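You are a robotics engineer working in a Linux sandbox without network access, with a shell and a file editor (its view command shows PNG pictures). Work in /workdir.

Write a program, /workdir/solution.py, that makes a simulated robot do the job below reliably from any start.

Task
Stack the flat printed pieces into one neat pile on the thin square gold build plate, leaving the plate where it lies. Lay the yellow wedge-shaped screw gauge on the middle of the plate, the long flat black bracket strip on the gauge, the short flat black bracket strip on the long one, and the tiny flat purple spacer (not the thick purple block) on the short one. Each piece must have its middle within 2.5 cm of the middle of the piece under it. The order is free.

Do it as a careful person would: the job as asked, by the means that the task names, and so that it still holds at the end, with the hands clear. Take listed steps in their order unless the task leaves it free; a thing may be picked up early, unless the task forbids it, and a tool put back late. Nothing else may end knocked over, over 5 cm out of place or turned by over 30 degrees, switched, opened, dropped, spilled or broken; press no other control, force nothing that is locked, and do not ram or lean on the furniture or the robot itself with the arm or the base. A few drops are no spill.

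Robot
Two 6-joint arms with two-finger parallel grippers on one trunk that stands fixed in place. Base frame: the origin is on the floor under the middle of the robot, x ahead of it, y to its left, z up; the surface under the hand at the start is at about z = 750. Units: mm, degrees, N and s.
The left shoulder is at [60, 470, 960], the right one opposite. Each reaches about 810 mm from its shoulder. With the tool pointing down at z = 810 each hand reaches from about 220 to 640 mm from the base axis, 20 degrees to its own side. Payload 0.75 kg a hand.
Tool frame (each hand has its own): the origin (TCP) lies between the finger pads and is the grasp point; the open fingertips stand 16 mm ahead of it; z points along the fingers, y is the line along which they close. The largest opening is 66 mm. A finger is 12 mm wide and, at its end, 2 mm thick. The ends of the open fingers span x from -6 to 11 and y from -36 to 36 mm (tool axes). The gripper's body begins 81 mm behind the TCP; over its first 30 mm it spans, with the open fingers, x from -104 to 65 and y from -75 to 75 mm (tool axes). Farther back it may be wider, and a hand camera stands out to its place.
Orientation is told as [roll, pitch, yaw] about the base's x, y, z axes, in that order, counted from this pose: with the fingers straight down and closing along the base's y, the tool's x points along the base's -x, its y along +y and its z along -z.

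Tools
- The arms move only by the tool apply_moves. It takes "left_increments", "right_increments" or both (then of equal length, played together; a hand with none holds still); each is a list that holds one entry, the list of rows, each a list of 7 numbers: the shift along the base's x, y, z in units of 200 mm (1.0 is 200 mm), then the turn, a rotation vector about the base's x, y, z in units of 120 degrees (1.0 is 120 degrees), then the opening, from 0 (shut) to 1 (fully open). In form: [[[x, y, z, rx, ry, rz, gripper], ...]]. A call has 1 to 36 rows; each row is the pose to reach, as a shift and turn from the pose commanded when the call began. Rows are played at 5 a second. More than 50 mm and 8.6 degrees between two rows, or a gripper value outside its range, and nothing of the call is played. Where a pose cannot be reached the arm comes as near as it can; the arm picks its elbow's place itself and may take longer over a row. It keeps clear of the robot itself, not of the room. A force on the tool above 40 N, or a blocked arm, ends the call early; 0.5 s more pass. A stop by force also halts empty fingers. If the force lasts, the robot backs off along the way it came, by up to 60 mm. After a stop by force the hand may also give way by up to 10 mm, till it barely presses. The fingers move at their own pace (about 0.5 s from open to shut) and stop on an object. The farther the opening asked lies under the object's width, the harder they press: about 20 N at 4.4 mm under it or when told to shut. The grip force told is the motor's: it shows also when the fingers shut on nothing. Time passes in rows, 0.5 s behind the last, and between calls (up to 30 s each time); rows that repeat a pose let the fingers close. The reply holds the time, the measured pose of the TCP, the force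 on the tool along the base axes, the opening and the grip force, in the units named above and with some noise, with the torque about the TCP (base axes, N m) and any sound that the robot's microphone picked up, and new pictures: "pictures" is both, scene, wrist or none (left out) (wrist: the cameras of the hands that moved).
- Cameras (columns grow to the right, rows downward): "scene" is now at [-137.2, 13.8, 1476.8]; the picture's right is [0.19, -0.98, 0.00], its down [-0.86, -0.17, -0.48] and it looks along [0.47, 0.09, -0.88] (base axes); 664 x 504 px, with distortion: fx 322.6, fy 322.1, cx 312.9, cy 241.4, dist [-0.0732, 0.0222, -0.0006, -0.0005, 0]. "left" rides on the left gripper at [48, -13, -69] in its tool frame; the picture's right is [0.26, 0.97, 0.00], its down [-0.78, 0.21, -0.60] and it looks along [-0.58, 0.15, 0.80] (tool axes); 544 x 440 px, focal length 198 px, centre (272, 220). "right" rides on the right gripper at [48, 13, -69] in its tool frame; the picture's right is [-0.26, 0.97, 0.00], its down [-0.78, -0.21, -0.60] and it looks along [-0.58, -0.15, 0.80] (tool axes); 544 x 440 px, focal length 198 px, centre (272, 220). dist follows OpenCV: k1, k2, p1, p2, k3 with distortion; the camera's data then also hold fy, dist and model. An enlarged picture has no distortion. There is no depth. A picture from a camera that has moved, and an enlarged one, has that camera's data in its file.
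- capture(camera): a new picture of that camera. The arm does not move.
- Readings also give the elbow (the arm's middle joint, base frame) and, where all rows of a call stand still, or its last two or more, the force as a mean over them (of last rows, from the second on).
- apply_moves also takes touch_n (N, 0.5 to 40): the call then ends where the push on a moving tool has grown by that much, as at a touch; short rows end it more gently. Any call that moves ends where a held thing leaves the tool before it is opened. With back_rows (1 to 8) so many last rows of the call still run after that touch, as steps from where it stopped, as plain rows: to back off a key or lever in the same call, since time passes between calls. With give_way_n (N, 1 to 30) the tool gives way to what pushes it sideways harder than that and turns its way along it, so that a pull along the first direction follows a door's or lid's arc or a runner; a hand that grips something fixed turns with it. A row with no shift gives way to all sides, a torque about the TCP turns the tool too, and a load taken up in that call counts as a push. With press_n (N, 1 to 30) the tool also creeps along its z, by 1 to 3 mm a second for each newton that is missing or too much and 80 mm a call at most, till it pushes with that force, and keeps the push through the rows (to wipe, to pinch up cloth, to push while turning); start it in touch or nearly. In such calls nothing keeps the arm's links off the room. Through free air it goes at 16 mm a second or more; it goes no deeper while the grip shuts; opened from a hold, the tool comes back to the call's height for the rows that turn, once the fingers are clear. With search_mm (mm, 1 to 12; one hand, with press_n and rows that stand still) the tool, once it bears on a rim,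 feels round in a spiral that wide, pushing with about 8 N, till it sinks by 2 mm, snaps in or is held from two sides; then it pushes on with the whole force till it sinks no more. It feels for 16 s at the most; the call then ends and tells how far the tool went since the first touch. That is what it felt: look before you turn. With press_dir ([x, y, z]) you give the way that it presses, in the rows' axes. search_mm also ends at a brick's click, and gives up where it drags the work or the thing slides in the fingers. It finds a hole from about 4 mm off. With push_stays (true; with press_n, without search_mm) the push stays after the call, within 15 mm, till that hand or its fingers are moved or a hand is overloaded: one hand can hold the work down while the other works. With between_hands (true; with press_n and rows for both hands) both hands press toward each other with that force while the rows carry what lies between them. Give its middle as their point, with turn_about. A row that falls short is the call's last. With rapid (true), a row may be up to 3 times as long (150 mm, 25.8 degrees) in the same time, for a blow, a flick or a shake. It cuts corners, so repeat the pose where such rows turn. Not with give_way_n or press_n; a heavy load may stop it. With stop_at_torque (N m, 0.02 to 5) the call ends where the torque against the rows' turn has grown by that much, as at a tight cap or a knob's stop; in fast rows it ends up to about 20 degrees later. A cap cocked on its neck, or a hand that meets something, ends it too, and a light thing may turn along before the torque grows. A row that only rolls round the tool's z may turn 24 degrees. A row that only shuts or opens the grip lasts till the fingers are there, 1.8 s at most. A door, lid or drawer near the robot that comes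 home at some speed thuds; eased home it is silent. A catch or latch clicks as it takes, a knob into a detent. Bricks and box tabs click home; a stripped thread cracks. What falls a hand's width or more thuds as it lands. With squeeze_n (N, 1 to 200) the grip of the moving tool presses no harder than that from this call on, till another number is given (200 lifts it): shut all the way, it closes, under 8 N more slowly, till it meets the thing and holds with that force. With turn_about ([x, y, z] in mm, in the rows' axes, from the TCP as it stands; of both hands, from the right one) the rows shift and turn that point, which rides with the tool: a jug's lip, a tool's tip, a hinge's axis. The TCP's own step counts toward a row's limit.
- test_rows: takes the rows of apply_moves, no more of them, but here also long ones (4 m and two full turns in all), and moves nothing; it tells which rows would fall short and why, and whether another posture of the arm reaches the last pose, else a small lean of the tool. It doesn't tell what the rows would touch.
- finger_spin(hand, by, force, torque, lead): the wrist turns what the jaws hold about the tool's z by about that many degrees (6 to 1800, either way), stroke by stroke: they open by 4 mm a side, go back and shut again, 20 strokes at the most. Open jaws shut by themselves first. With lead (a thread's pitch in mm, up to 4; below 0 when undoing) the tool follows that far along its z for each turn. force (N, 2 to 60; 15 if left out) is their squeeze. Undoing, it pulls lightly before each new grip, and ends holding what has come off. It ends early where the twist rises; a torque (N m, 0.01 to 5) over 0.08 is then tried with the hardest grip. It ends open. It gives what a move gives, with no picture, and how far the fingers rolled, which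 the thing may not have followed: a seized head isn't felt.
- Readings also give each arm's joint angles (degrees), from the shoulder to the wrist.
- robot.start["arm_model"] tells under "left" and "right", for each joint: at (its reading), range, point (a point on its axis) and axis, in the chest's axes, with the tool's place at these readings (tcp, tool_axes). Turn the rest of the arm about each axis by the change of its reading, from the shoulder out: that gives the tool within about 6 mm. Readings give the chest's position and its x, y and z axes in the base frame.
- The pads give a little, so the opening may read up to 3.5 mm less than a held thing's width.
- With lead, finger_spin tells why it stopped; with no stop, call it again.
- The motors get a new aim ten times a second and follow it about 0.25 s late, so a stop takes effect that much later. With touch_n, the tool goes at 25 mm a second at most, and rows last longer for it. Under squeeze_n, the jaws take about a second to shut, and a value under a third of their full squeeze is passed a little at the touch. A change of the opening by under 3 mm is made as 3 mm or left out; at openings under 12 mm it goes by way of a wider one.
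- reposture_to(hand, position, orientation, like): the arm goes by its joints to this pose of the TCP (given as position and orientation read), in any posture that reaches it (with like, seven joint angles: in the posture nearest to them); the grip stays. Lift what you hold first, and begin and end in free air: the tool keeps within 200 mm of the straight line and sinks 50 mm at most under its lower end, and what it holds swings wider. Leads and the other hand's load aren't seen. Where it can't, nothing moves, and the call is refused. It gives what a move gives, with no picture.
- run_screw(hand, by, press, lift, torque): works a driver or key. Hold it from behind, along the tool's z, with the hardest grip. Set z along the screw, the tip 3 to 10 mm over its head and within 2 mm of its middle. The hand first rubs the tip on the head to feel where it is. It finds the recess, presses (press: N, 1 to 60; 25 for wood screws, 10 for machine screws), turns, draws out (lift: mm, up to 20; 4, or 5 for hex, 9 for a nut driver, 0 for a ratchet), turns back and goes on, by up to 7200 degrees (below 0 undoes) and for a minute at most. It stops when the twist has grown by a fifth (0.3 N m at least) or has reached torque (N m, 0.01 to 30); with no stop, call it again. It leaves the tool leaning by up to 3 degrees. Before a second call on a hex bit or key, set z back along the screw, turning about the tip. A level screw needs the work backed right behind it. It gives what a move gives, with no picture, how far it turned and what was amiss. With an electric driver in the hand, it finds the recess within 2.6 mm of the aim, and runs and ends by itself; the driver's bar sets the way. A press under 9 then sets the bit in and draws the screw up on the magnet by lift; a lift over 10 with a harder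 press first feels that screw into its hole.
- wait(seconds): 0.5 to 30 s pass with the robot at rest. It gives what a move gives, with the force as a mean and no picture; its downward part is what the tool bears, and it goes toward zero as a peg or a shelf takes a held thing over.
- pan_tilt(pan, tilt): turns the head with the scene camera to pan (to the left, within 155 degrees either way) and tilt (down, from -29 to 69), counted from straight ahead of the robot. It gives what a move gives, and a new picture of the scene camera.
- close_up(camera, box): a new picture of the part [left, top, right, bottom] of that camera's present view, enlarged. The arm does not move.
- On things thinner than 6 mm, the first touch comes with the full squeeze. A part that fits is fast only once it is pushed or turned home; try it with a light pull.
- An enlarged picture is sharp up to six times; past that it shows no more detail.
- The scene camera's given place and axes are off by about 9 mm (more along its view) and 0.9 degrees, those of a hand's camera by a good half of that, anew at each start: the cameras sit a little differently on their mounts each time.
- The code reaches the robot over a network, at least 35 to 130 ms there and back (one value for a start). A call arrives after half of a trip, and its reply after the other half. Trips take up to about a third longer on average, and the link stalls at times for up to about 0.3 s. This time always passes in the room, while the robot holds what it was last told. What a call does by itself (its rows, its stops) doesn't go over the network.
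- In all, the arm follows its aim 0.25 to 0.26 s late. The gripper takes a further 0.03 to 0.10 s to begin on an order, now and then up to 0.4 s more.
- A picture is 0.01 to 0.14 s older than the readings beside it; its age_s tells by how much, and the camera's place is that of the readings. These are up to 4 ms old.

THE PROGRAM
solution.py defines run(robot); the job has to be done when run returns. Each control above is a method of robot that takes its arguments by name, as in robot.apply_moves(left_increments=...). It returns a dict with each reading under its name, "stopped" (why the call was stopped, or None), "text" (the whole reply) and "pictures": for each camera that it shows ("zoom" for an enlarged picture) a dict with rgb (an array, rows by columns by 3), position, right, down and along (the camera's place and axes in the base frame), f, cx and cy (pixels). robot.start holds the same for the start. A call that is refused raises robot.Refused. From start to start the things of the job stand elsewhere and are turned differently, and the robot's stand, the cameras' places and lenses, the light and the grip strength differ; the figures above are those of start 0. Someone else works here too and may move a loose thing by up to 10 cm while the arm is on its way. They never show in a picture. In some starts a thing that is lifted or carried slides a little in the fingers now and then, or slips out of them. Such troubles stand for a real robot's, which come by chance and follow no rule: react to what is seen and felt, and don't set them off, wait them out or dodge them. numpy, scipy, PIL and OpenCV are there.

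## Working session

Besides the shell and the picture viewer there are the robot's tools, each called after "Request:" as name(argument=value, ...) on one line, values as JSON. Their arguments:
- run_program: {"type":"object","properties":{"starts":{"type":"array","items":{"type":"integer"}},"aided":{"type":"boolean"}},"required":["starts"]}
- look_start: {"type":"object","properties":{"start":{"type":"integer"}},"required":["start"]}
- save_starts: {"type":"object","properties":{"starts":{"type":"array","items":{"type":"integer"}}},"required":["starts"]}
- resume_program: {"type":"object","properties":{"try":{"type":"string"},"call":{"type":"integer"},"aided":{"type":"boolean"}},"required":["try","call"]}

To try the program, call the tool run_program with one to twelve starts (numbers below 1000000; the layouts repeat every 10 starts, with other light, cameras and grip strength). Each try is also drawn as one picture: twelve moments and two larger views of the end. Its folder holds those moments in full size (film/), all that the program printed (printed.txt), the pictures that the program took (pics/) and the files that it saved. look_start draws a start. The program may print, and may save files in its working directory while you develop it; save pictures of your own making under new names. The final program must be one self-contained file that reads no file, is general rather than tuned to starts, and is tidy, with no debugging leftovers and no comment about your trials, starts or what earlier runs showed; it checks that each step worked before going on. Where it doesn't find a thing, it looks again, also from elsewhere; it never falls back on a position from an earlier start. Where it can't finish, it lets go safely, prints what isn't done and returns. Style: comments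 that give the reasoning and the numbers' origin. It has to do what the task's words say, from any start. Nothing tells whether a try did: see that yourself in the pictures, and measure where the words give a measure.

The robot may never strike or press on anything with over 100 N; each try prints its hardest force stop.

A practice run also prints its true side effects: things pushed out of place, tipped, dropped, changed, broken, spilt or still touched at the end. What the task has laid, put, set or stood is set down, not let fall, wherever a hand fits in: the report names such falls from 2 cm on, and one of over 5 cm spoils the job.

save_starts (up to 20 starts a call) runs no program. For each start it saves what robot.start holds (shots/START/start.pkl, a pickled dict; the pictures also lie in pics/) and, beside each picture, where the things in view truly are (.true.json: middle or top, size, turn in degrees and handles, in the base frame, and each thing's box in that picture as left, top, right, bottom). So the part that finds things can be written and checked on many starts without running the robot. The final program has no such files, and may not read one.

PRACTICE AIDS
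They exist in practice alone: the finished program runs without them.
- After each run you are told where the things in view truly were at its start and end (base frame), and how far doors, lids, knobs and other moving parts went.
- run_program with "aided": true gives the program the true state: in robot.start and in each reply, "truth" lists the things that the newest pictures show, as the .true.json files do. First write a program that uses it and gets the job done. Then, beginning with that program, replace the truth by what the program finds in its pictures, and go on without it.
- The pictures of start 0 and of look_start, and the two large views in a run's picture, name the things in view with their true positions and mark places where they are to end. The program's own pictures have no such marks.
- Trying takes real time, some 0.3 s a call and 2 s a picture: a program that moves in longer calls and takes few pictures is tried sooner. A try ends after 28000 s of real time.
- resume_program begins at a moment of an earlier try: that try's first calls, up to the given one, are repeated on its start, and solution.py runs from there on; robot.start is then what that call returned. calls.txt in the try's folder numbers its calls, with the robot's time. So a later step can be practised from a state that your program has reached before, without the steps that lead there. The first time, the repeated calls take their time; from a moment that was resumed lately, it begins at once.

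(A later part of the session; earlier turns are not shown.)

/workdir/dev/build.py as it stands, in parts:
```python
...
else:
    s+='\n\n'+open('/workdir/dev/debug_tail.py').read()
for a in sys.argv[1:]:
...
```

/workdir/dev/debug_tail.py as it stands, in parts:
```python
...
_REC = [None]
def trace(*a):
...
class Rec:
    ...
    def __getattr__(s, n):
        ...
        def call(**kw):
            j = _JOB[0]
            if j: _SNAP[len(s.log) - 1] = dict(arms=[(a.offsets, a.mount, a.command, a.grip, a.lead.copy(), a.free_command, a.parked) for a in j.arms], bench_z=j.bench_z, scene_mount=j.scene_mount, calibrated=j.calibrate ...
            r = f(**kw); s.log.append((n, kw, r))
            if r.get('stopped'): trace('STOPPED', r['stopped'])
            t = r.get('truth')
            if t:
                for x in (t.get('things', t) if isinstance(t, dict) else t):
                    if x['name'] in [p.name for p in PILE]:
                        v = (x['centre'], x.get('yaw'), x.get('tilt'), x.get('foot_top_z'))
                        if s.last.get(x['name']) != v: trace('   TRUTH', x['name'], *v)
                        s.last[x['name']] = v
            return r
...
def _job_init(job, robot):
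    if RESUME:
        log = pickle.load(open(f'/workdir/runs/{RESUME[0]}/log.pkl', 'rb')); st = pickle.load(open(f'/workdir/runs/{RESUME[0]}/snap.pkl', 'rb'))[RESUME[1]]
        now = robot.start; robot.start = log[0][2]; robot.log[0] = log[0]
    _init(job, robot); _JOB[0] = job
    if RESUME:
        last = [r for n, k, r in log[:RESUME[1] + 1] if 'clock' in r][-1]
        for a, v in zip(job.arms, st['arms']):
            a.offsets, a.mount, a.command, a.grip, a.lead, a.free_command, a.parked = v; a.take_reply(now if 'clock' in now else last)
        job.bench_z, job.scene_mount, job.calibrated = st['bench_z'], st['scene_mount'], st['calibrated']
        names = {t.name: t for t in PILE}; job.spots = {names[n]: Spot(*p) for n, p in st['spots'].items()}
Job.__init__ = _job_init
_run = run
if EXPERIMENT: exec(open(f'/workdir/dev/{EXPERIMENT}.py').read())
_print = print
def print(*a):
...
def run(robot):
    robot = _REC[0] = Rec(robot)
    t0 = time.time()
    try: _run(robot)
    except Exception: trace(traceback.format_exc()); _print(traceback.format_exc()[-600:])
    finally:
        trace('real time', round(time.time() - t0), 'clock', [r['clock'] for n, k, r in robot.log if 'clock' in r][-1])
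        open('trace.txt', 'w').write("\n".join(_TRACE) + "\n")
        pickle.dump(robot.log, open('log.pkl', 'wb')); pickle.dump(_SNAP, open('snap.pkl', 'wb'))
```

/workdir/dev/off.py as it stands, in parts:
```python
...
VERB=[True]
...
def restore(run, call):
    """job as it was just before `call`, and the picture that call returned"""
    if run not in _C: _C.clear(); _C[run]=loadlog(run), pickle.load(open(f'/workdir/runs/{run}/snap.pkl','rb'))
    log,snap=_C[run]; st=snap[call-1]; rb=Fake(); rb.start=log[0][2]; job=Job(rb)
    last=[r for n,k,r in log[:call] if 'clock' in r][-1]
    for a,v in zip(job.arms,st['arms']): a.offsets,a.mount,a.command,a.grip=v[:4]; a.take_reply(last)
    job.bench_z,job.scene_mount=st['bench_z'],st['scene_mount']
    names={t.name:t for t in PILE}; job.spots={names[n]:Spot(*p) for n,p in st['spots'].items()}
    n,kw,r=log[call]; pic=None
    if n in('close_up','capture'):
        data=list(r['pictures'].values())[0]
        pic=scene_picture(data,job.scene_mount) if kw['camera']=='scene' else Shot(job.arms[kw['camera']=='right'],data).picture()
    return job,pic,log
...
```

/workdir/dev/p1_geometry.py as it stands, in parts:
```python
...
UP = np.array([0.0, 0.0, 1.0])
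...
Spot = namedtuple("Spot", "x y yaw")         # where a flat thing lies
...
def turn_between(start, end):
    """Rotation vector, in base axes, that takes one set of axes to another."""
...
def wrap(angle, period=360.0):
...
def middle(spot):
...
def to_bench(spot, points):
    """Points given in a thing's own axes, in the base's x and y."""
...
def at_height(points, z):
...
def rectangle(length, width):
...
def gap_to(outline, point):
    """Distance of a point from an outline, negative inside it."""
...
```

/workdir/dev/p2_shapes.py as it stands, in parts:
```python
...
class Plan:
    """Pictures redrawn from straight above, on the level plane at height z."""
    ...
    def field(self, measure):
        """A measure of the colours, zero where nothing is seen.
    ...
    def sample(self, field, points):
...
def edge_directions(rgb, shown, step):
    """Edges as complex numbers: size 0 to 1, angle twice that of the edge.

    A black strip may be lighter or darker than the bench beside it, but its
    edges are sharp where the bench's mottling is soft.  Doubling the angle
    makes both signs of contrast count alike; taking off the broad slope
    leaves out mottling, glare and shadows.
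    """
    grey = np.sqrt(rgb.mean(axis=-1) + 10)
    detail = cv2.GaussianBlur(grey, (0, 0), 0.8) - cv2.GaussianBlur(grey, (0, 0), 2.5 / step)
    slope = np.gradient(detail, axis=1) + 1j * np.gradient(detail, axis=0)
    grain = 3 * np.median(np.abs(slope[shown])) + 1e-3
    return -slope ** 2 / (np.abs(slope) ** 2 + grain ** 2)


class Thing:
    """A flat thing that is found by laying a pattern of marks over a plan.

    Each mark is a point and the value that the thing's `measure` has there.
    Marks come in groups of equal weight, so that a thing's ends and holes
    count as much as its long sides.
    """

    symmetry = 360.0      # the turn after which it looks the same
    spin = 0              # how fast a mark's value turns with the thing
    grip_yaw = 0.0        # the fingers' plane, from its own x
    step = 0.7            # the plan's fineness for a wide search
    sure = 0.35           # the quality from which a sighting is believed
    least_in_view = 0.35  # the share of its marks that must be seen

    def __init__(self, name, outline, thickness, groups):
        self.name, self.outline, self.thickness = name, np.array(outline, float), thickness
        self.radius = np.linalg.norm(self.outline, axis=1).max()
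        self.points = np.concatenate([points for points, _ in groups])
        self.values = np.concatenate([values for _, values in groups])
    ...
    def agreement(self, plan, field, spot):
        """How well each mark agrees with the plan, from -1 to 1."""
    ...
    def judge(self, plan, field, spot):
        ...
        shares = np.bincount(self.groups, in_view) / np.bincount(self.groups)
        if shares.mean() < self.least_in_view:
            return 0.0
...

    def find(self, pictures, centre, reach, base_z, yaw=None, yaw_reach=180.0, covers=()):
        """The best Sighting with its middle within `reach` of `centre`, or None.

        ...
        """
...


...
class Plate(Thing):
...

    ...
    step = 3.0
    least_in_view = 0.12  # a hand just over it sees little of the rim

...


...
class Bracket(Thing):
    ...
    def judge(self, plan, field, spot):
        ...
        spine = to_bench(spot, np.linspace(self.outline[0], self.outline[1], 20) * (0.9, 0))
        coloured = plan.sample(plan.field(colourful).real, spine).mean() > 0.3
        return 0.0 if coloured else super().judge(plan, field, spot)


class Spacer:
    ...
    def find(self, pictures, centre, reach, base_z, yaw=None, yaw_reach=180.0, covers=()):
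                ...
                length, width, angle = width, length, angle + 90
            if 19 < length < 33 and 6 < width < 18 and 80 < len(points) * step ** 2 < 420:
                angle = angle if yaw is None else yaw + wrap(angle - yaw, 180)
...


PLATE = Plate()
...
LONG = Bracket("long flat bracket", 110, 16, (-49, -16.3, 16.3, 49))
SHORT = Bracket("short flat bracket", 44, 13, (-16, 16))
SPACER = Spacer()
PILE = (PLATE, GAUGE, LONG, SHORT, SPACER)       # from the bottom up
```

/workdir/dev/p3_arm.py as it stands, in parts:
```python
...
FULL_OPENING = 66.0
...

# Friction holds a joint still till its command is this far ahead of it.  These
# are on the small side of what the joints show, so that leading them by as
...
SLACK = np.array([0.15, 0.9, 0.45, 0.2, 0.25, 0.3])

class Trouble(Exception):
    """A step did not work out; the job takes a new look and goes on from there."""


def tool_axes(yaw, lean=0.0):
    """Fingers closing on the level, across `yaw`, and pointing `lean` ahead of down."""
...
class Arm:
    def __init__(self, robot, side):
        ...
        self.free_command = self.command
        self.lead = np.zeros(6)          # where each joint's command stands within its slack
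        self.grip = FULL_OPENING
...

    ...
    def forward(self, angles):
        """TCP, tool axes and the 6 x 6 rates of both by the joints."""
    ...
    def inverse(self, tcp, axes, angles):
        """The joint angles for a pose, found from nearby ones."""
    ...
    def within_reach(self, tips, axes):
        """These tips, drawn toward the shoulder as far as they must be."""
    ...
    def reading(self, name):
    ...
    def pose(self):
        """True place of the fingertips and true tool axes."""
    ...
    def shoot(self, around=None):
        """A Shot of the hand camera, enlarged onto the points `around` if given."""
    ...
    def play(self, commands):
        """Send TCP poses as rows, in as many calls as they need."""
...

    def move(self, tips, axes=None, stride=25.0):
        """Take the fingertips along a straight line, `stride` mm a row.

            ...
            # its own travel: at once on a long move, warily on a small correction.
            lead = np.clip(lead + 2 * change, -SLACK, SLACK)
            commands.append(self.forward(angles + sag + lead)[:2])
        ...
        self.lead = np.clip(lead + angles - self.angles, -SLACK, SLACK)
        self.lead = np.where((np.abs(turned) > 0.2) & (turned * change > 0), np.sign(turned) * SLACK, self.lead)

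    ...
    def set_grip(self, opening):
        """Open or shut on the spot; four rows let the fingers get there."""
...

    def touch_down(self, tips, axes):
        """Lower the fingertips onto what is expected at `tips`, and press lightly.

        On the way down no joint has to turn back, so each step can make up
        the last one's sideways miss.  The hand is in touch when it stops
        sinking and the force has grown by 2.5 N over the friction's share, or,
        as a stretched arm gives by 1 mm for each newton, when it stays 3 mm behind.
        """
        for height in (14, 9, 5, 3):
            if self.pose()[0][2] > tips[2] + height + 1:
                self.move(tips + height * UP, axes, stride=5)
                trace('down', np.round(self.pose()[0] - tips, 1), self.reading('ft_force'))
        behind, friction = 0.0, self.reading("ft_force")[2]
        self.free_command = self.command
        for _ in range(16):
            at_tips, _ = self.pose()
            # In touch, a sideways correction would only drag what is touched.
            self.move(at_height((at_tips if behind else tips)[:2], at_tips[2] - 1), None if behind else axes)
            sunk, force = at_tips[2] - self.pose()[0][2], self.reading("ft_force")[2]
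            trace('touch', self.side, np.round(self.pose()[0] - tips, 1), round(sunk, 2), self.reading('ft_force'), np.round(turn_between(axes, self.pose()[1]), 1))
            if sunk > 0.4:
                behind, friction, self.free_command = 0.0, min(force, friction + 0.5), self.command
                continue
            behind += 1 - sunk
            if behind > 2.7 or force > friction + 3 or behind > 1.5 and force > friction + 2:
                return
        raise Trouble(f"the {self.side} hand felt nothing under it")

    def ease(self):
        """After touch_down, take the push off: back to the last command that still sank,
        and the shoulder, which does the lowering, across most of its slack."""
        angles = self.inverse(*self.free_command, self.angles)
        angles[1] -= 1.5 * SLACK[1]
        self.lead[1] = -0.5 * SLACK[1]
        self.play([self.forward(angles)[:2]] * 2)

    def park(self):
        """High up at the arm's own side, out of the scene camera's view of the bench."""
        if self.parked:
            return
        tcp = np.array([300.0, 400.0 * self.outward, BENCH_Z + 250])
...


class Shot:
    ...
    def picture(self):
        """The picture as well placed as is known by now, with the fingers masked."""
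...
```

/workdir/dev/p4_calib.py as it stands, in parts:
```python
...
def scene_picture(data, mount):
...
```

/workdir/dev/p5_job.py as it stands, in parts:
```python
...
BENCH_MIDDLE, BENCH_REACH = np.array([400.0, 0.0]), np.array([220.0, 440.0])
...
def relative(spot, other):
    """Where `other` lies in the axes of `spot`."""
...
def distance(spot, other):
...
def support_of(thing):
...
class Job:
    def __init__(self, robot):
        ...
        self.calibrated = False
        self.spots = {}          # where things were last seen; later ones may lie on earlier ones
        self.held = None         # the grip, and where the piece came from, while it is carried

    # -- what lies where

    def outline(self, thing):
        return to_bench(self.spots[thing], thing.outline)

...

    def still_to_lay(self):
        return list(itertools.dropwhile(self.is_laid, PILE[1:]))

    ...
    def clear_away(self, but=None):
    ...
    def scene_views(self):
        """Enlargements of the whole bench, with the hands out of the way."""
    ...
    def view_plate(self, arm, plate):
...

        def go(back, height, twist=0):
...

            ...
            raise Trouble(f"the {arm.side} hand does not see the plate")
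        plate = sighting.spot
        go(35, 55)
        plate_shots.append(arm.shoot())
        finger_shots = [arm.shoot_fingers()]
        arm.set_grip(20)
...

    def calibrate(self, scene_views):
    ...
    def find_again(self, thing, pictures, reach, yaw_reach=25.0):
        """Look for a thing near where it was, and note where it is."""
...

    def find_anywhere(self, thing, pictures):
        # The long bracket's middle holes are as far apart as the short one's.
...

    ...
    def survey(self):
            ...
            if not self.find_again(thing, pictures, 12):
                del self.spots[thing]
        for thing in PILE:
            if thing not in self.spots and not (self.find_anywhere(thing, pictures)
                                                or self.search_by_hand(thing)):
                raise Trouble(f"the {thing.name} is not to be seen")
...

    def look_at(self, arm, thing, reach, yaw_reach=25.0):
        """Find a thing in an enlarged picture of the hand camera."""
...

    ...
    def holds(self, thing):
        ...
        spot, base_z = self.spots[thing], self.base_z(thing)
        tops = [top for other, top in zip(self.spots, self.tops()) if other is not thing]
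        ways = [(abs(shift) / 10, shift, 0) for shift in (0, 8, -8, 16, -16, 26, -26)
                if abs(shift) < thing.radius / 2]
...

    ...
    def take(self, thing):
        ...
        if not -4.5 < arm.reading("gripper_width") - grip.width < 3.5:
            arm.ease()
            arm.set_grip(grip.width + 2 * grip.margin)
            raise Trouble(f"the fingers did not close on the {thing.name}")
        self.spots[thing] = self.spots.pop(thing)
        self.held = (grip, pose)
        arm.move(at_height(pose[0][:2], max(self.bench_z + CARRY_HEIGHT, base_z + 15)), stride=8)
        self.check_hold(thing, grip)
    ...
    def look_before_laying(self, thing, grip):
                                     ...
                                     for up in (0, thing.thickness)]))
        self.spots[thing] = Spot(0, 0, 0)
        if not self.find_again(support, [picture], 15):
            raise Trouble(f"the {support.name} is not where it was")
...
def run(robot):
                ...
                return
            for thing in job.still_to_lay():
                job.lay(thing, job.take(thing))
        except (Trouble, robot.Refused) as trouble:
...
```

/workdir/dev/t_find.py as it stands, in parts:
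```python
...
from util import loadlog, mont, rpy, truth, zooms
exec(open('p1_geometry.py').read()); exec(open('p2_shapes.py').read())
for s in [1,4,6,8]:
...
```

View /workdir/dev/m.png

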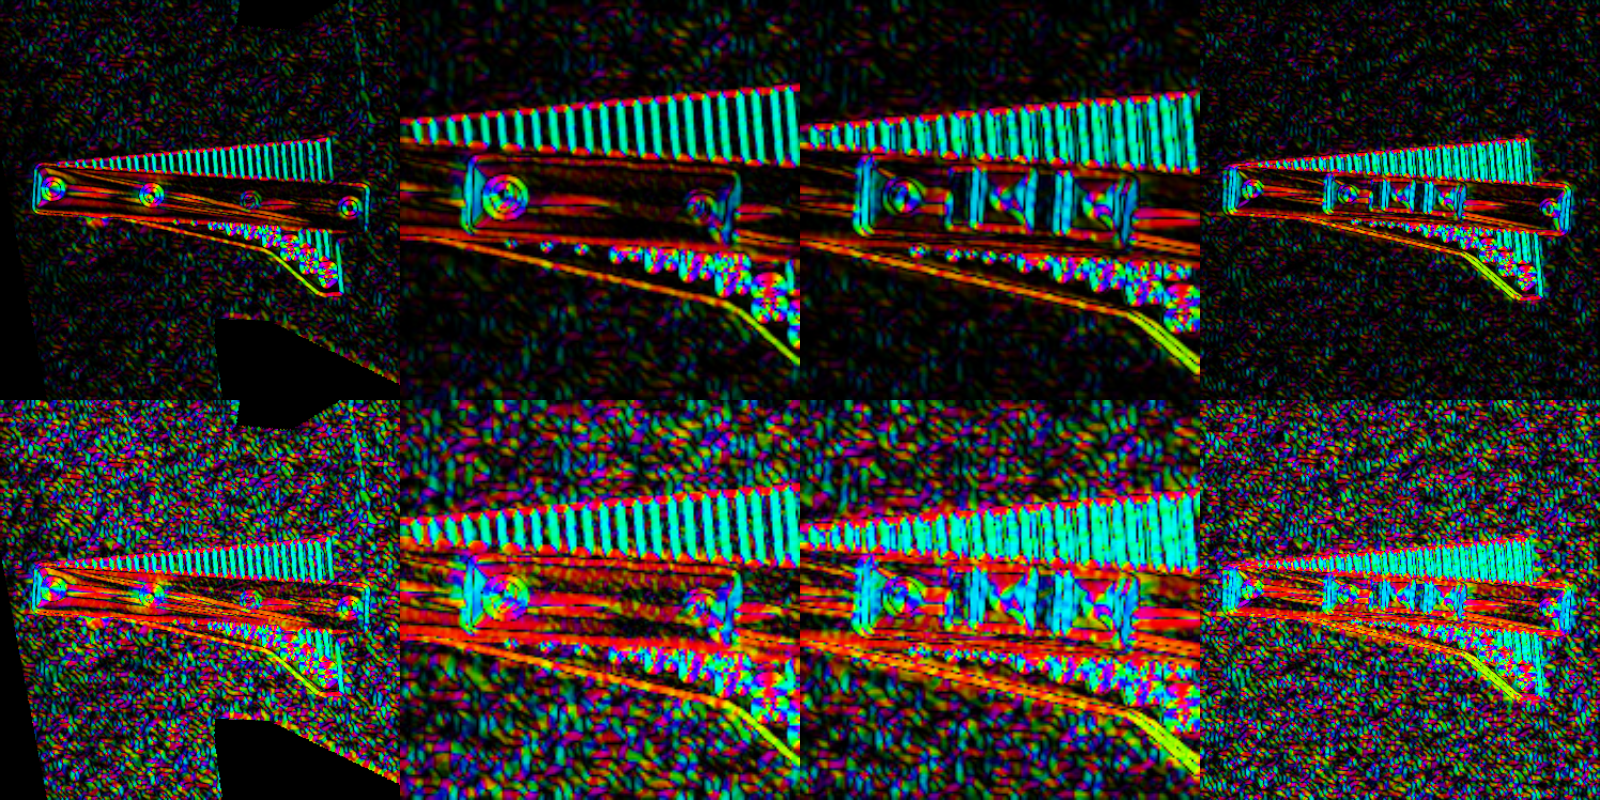

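```bash
cd /workdir/dev; python3 - <<'E'
s=open('p2_shapes.py').read()
old=s[s.index("    grain = 3 * np.median"):s.index("class Thing:")]
s=s.replace(old,'''    grain = 1.5 * np.percentile(np.abs(slope[shown]), 30) + 1e-3
    # Pooling over half a millimetre joins the upper and lower edge of a side face.
    pooled, strength = (ndimage.gaussian_filter(part, 0.45 / step) for part in (slope ** 2, np.abs(slope) ** 2))
    return -pooled / (strength + grain ** 2)


''')
old=s[s.index("        if shares.mean() < self.least_in_view:"):s.index("    def find(self, pictures, centre, reach, base_z, yaw=None, yaw_reach=180.0, covers=()):\n        \"\"\"The best")]
s=s.replace(old,'''        counted = shares > self.least_in_view
        if counted.sum() < min(4, len(shares)):
            return 0.0
        sums = np.bincount(self.groups, self.agreement(plan, field, spot))
        means = sums[counted] / np.bincount(self.groups, in_view)[counted]
        return (means.mean() + means.min()) / 2

''')
s=s.replace("    least_in_view = 0.35  # the share of its marks that must be seen","    least_in_view = 0.25  # the share of a group's marks that must be seen for it to count")
s=s.replace("least_in_view = 0.12 ","least_in_view = 0.1  ")
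s=s.replace("plan.sample(plan.field(colourful).real, spine)","plan.sample(plan.field(colourful).real * plan.seen, spine)")
s=s.replace("if 19 < length < 33","if 21.5 < length < 33")
open('p2_shapes.py','w').write(s)

s=open('p3_arm.py').read()
old=s[s.index('# Friction holds a joint'):s.index('class Trouble')]
s=s.replace(old,'''# Swings that take each joint well across its slack, the angle by which friction
# lets it trail its command (up to 1.6 degrees at the shoulder, 0.7 elsewhere).
TEST_SWING = np.array([1.5, 4.5, 3.0, 2.0, 2.0, 2.0])


''')
s=s.replace("        self.lead = np.zeros(6)  ","        self.slack = np.zeros(6)\n        self.lead = np.zeros(6)  ")
s=s.replace("-SLACK, SLACK)","-self.slack, self.slack)").replace("np.sign(turned) * SLACK","np.sign(turned) * self.slack")
s=s.replace('''    def move(self, tips''','''    def measure_slack(self):
        """Bring the joints to one command from either side, and see how far apart they stop."""
        home = self.inverse(*self.command, self.angles)
        stops = []
        for swing in (TEST_SWING, -TEST_SWING):
            shares = (0.33, 0.67, 1, 1, 0.67, 0.4, 0.2, 0.1, 0, 0)
            self.play([self.forward(home + share * swing)[:2] for share in shares])
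            stops.append(self.angles)
        # A little less than was measured, so that leading a joint does not overshoot.
        self.slack = self.lead = 0.85 * np.maximum(stops[0] - stops[1], 0) / 2
        trace('slack', self.side, np.round(self.slack, 2))

    def move(self, tips''')
old=s[s.index('    def touch_down('):s.index('    def park(')]
new='''    def touch_down(self, tips, axes):
        """Lower the fingertips onto what is expected at `tips`, and press lightly.

        Each step makes up the last one's sideways miss, except close to the
        end, where that would drag what is touched.  The hand is in touch when
        it stops sinking and the force has grown over the friction's share, or,
        as a stretched arm gives by 1 mm for each newton, when it stays 4 mm behind.
        """
        for height in (14, 10, 7, 5.5, 4.5, 3.5):
            miss = self.pose()[0] - tips
            if miss[2] > height + 2.5 or miss[2] > 3 and np.linalg.norm(miss[:2]) > 1.2:
                self.move(tips + min(height, miss[2] - 0.5) * UP, axes, stride=5)
                trace('down', np.round(self.pose()[0] - tips, 1), self.reading('ft_force'))
        behind, friction = 0.0, max(self.reading("ft_force")[2], 4.0)
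        self.free_command = self.command
        while self.pose()[0][2] > tips[2] - 10:
            z = self.pose()[0][2]
            self.play([(self.command[0] - 1.2 * UP, self.command[1])] * 2)
            sunk, force = z - self.pose()[0][2], self.reading("ft_force")[2]
            trace('touch', self.side, np.round(self.pose()[0] - tips, 1), round(sunk, 2), self.reading('ft_force'), np.round(turn_between(axes, self.pose()[1]), 1))
            if sunk > 0.4:
                behind, friction, self.free_command = 0.0, min(force, friction + 0.5), self.command
                continue
            behind += 1.2 - sunk
            if behind > 4 or force > friction + 3:
                return
        raise Trouble(f"the {self.side} hand felt nothing under it")

    def lift_off(self):
        """After touch_down, come just clear, so that the fingers drag nothing.

        Friction keeps up the push till the shoulder has crossed its slack, so
        that joint alone is drawn back, in steps of 1 to 2 mm, till the hand rises.
        """
        z = self.pose()[0][2]
        angles = self.inverse(*self.free_command, self.angles)
        angles[1] -= 1.6 * self.slack[1]
        for _ in range(12):
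            angles[1] -= 0.2
            self.play([self.forward(angles)[:2]])
            trace('liftoff', round(self.pose()[0][2] - z, 2))
            if self.pose()[0][2] > z + 0.4:
                break
        self.lead[1] = -self.slack[1]

'''
s=s.replace(old,new)
s=s.replace("self.slack = self.lead = 0.85 * np.maximum(stops[0] - stops[1], 0) / 2\n","self.slack = 0.85 * np.maximum(stops[0] - stops[1], 0) / 2\n        self.lead = self.slack.copy()\n")
open('p3_arm.py','w').write(s)

s=open('p5_job.py').read()
s=s.replace('''        self.spots = {}          # where things were last seen; later ones may lie on earlier ones
''','''        self.spots = {}          # where things were last seen
        self.last_taken = SPACER
''')
old=s[s.index('    def outline(self'):s.index('    def still_to_lay')]
s=s.replace(old,'''    def order(self):
        """The things as they may lie on each other, from the bottom up: what
        was carried last is on top even if it fell somewhere."""
        return sorted(PILE, key=lambda thing: thing is self.last_taken)

    def outline(self, thing):
        return to_bench(self.spots[thing], thing.outline)

    def tops(self, things):
        """Outline and height of each of these things, given from the bottom up."""
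        tops = []
        for thing in filter(self.spots.get, things):
            z = self.height_at(middle(self.spots[thing]), tops)
            tops.append((self.outline(thing), z + thing.thickness))
        return tops

    def height_at(self, point, tops):
        return max([self.bench_z] + [z for outline, z in tops if gap_to(outline, point) < 0])

    def base_z(self, thing):
        below = self.order()[:self.order().index(thing)]
        return self.height_at(middle(self.spots[thing]), self.tops(below))

    def covers(self, thing):
        """Outlines of the pieces that may lie on a thing, a millimetre oversize."""
        above = self.order()[self.order().index(thing) + 1:]
        return [to_bench(self.spots[other], other.outline + np.sign(other.outline))
                for other in filter(self.spots.get, above)]

    def is_laid(self, thing):
        """Whether a piece lies along its support, well within the task's 25 mm and safe from tipping."""
        support = support_of(thing)
        if thing not in self.spots or support not in self.spots:
            return False
        place = relative(self.spots[support], self.spots[thing])
        askew = 0 if support is PLATE else wrap(place.yaw - support.grip_yaw, 180)
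        return (np.linalg.norm(middle(place)) < 12 and abs(askew) < 25
                and gap_to(support.outline, middle(place)) < -2.5)

''')
s=s.replace('''        plate = sighting.spot
        go(35, 55)
''','''        plate = sighting.spot
        arm.measure_slack()
        go(35, 55)
''')
old=s[s.index('    def find_anywhere('):s.index('    def look_at(')]
s=s.replace(old,'''    def find_anywhere(self, thing, pictures, centre=BENCH_MIDDLE, reach=BENCH_REACH):
        sighting = thing.find(pictures, centre, reach, self.bench_z, covers=self.covers(thing))
        trace('anywhere', thing.name, sighting and (np.round(sighting.spot, 1), round(sighting.quality, 2)))
        if sighting:
            self.spots[thing] = sighting.spot
        return bool(sighting)

    def search_by_hand(self, thing):
        """Look over the bench with the hand cameras, which see what the scene camera cannot."""
        for arm in self.arms:
            self.clear_away(but=arm)
            arm.grip = FULL_OPENING
            for x, y in ((280, 370), (450, 370), (450, 220), (280, 220), (280, 70), (450, 70)):
                point, axes = np.array([x, y * arm.outward]), tool_axes(0)
                arm.move(arm.within_reach(at_height(point + (40, 0), self.bench_z + 140), axes), axes)
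                shot = arm.shoot(at_height(point + rectangle(250, 250), self.bench_z))
                if self.find_anywhere(thing, [shot.picture()], point, 100):
                    return
        raise Trouble(f"the {thing.name} is not to be seen")

    def survey(self):
        """Find the things with the hands clear, from the top down, so that what covers each is known."""
        views = self.scene_views()
        if not self.calibrated:
            self.calibrate(views)
        pictures = [scene_picture(data, self.scene_mount) for data in views]
        unmoved, newly_found = [], []
        for thing in reversed(self.order()):
            before = self.spots.get(thing)
            if before and self.find_again(thing, pictures, 12):
                if distance(before, self.spots[thing]) < 5:
                    unmoved.append(thing)
            elif before and any(gap_to(self.outline(thing), middle(self.spots[other])) < 0 for other in unmoved):
                # Little of it shows, but it cannot have left from under a piece that has not moved.
                unmoved.append(thing)
            else:
                self.spots.pop(thing, None)
                if self.find_anywhere(thing, pictures):
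                    newly_found.append(thing)
        # Only now is it known at what height each of these lies.
        for thing in newly_found:
            self.find_again(thing, pictures, 12)
        for thing in [PLATE] + self.still_to_lay()[:1]:
            if thing not in self.spots:
                self.search_by_hand(thing)

''')
s=s.replace("        tops = [top for other, top in zip(self.spots, self.tops()) if other is not thing]\n","        tops = self.tops([other for other in self.order() if other is not thing])\n")
s=s.replace('''            arm.ease()
            arm.set_grip(grip.width + 2 * grip.margin)
''','''            arm.lift_off()
            arm.set_grip(grip.width + 2 * grip.margin)
''')
s=s.replace('''        self.spots[thing] = self.spots.pop(thing)
        self.held = (grip, pose)
''','''        del self.spots[thing]
        self.last_taken, self.held = thing, (grip, pose)
        arm.lift_off()
''')
s=s.replace("        self.spots[thing] = Spot(0, 0, 0)\n","")
s=s.replace("        arm.ease()\n","        arm.lift_off()\n")
s=s.replace("            for thing in job.still_to_lay():\n","            for thing in itertools.takewhile(job.spots.get, job.still_to_lay()):\n")
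open('p5_job.py','w').write(s)

s=open('debug_tail.py').read()
s=s.replace("a.free_command, a.parked)","a.free_command, a.parked, a.slack)").replace("a.free_command, a.parked = v","a.free_command, a.parked, a.slack = v")
s=s.replace("calibrated=j.calibrated,","calibrated=j.calibrated, last=j.last_taken.name,").replace("job.spots = {names[n]","job.last_taken = names[st['last']]; job.spots = {names[n]")
s=s.replace("_run = run\n","""_FINDS = []
def _wrap(cls):
    f = cls.find
    def find(self, pictures, *a, **kw):
        r = f(self, pictures, *a, **kw)
        rec = _REC[0]
        _FINDS.append(dict(call=len(rec.log) - 1, name=self.name, pics=[(p.data, p.place, p.axes, np.packbits(p.hidden)) for p in pictures], a=a, kw=kw, r=r and (tuple(r.spot), r.quality), truth=dict(rec.last)))
        return r
    cls.find = find
_wrap(Thing); _wrap(Spacer)
_run = run
""")
s=s.replace("pickle.dump(_SNAP, open('snap.pkl', 'wb'))","pickle.dump(_SNAP, open('snap.pkl', 'wb')); pickle.dump(_FINDS, open('finds.pkl', 'wb'))")
open('debug_tail.py','w').write(s)
s=open('off.py').read()
s=s.replace("job.spots={names[n]","job.last_taken=names[st.get('last',SPACER.name)]; job.spots={names[n]")
open('off.py','w').write(s)
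E
cat > /tmp/a.py <<'E'
exec(open('/workdir/dev/off.py').read()); VERB[0]=False
cases=[('009_start5',110,LONG,Spot(367.5,3,4),752.3),('009_start5',153,SHORT,Spot(368,3.6,4),754.3),('009_start5',174,SHORT,Spot(368,3.6,4),754.3),('009_start5',196,SHORT,Spot(365,1.6,4),754.3),('009_start5',196,LONG,Spot(367.5,3,4),752.3),('009_start5',138,LONG,Spot(367.5,3,4),752.3),('009_start5',83,LONG,Spot(333,-319,0),748.3),('009_start0',103,LONG,Spot(327,-16,-33),753),('009_start0',81,LONG,Spot(286,-176,0),749)]
for run,c,t,s,z in cases:
    job,pic,log=restore(run,c); t.sure=-1
    cov=job.covers(t)
    r=t.find([pic],middle(s),15,z,s.yaw,25,covers=cov)
    plan=Plan([pic],middle(s),t.radius+15,z+t.thickness,0.35); f=plan.field(t.measure)*plan.seen
    print(c,t.name,np.round(r.spot,1),round(r.quality,2),np.bincount(t.groups,t.agreement(plan,f,r.spot))/np.bincount(t.groups))
for run,c0 in [('009_start0',101),('009_start5',194)]:
    pics=[restore(run,c)[1] for c in range(c0+1,c0+7)] if restore(run,c0+1)[1] is not None and restore(run,c0+6)[1] is not None else None
    job=restore(run,c0+1)[0]
    for t in (LONG,SHORT):
        t0=time.time(); r=t.find(pics,BENCH_MIDDLE,BENCH_REACH,job.bench_z,covers=[job.outline(SPACER)]); 
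        r2=t.find(pics,BENCH_MIDDLE,BENCH_REACH,job.bench_z,covers=[to_bench(r.spot,t.outline*1.3)])
        print(t.name,np.round(r.spot,1),round(r.quality,2),np.round(r2.spot,1),round(r2.quality,2),time.time()-t0)
E
python3 /tmp/a.py
```

```text
110 long flat bracket [367.4   2.4   3.5] 0.46 [0.31 0.79 0.47 0.84 0.69 0.56]
153 short flat bracket [367.9   3.5   3.9] 0.56 [0.77 0.58 0.87 0.83 0.67 0.43]
174 short flat bracket [368.2   1.4   3.5] 0.61 [0.78 0.   0.83 0.82 0.63 0.49]
196 short flat bracket [364.3   2.    4.6] 0.53 [0.66 0.71 0.75 0.92 0.39 0.18]
196 long flat bracket [367.8   2.4   3.6] 0.43 [0.08 0.92 0.49 0.91 0.48 0.35]
138 long flat bracket [367.4   4.6   4. ] 0.39 [0.32 0.   0.36 0.   0.7  0.16]
83 long flat bracket [ 333.6 -319.3   -0.1] 0.81 [0.9  0.8  0.93 0.9  0.77 0.77]
103 long flat bracket [324.7 -16.8 -33.6] 0.54 [0.7  0.9  0.41 0.88 0.6  0.49]
81 long flat bracket [ 286.2 -176.1   -0.4] 0.86 [0.9  0.86 0.95 0.89 0.84 0.83]
long flat bracket [327.8 -16.6 -33.7] 0.45 [498.9 167.5 -86.6] 0.0 12.557254552841187
short flat bracket [395.2 285.2   0. ] 0.83 [ 579.7 -373.   -91.3] 0.0 8.072868824005127
long flat bracket [370.6   3.    3.6] 0.43 [502.1 117.6 -86. ] 0.0 12.370201349258423
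short flat bracket [337.7   0.3   3.1] 0.67 [403.6   4.7   2.7] 0.35 8.15949034690857
```

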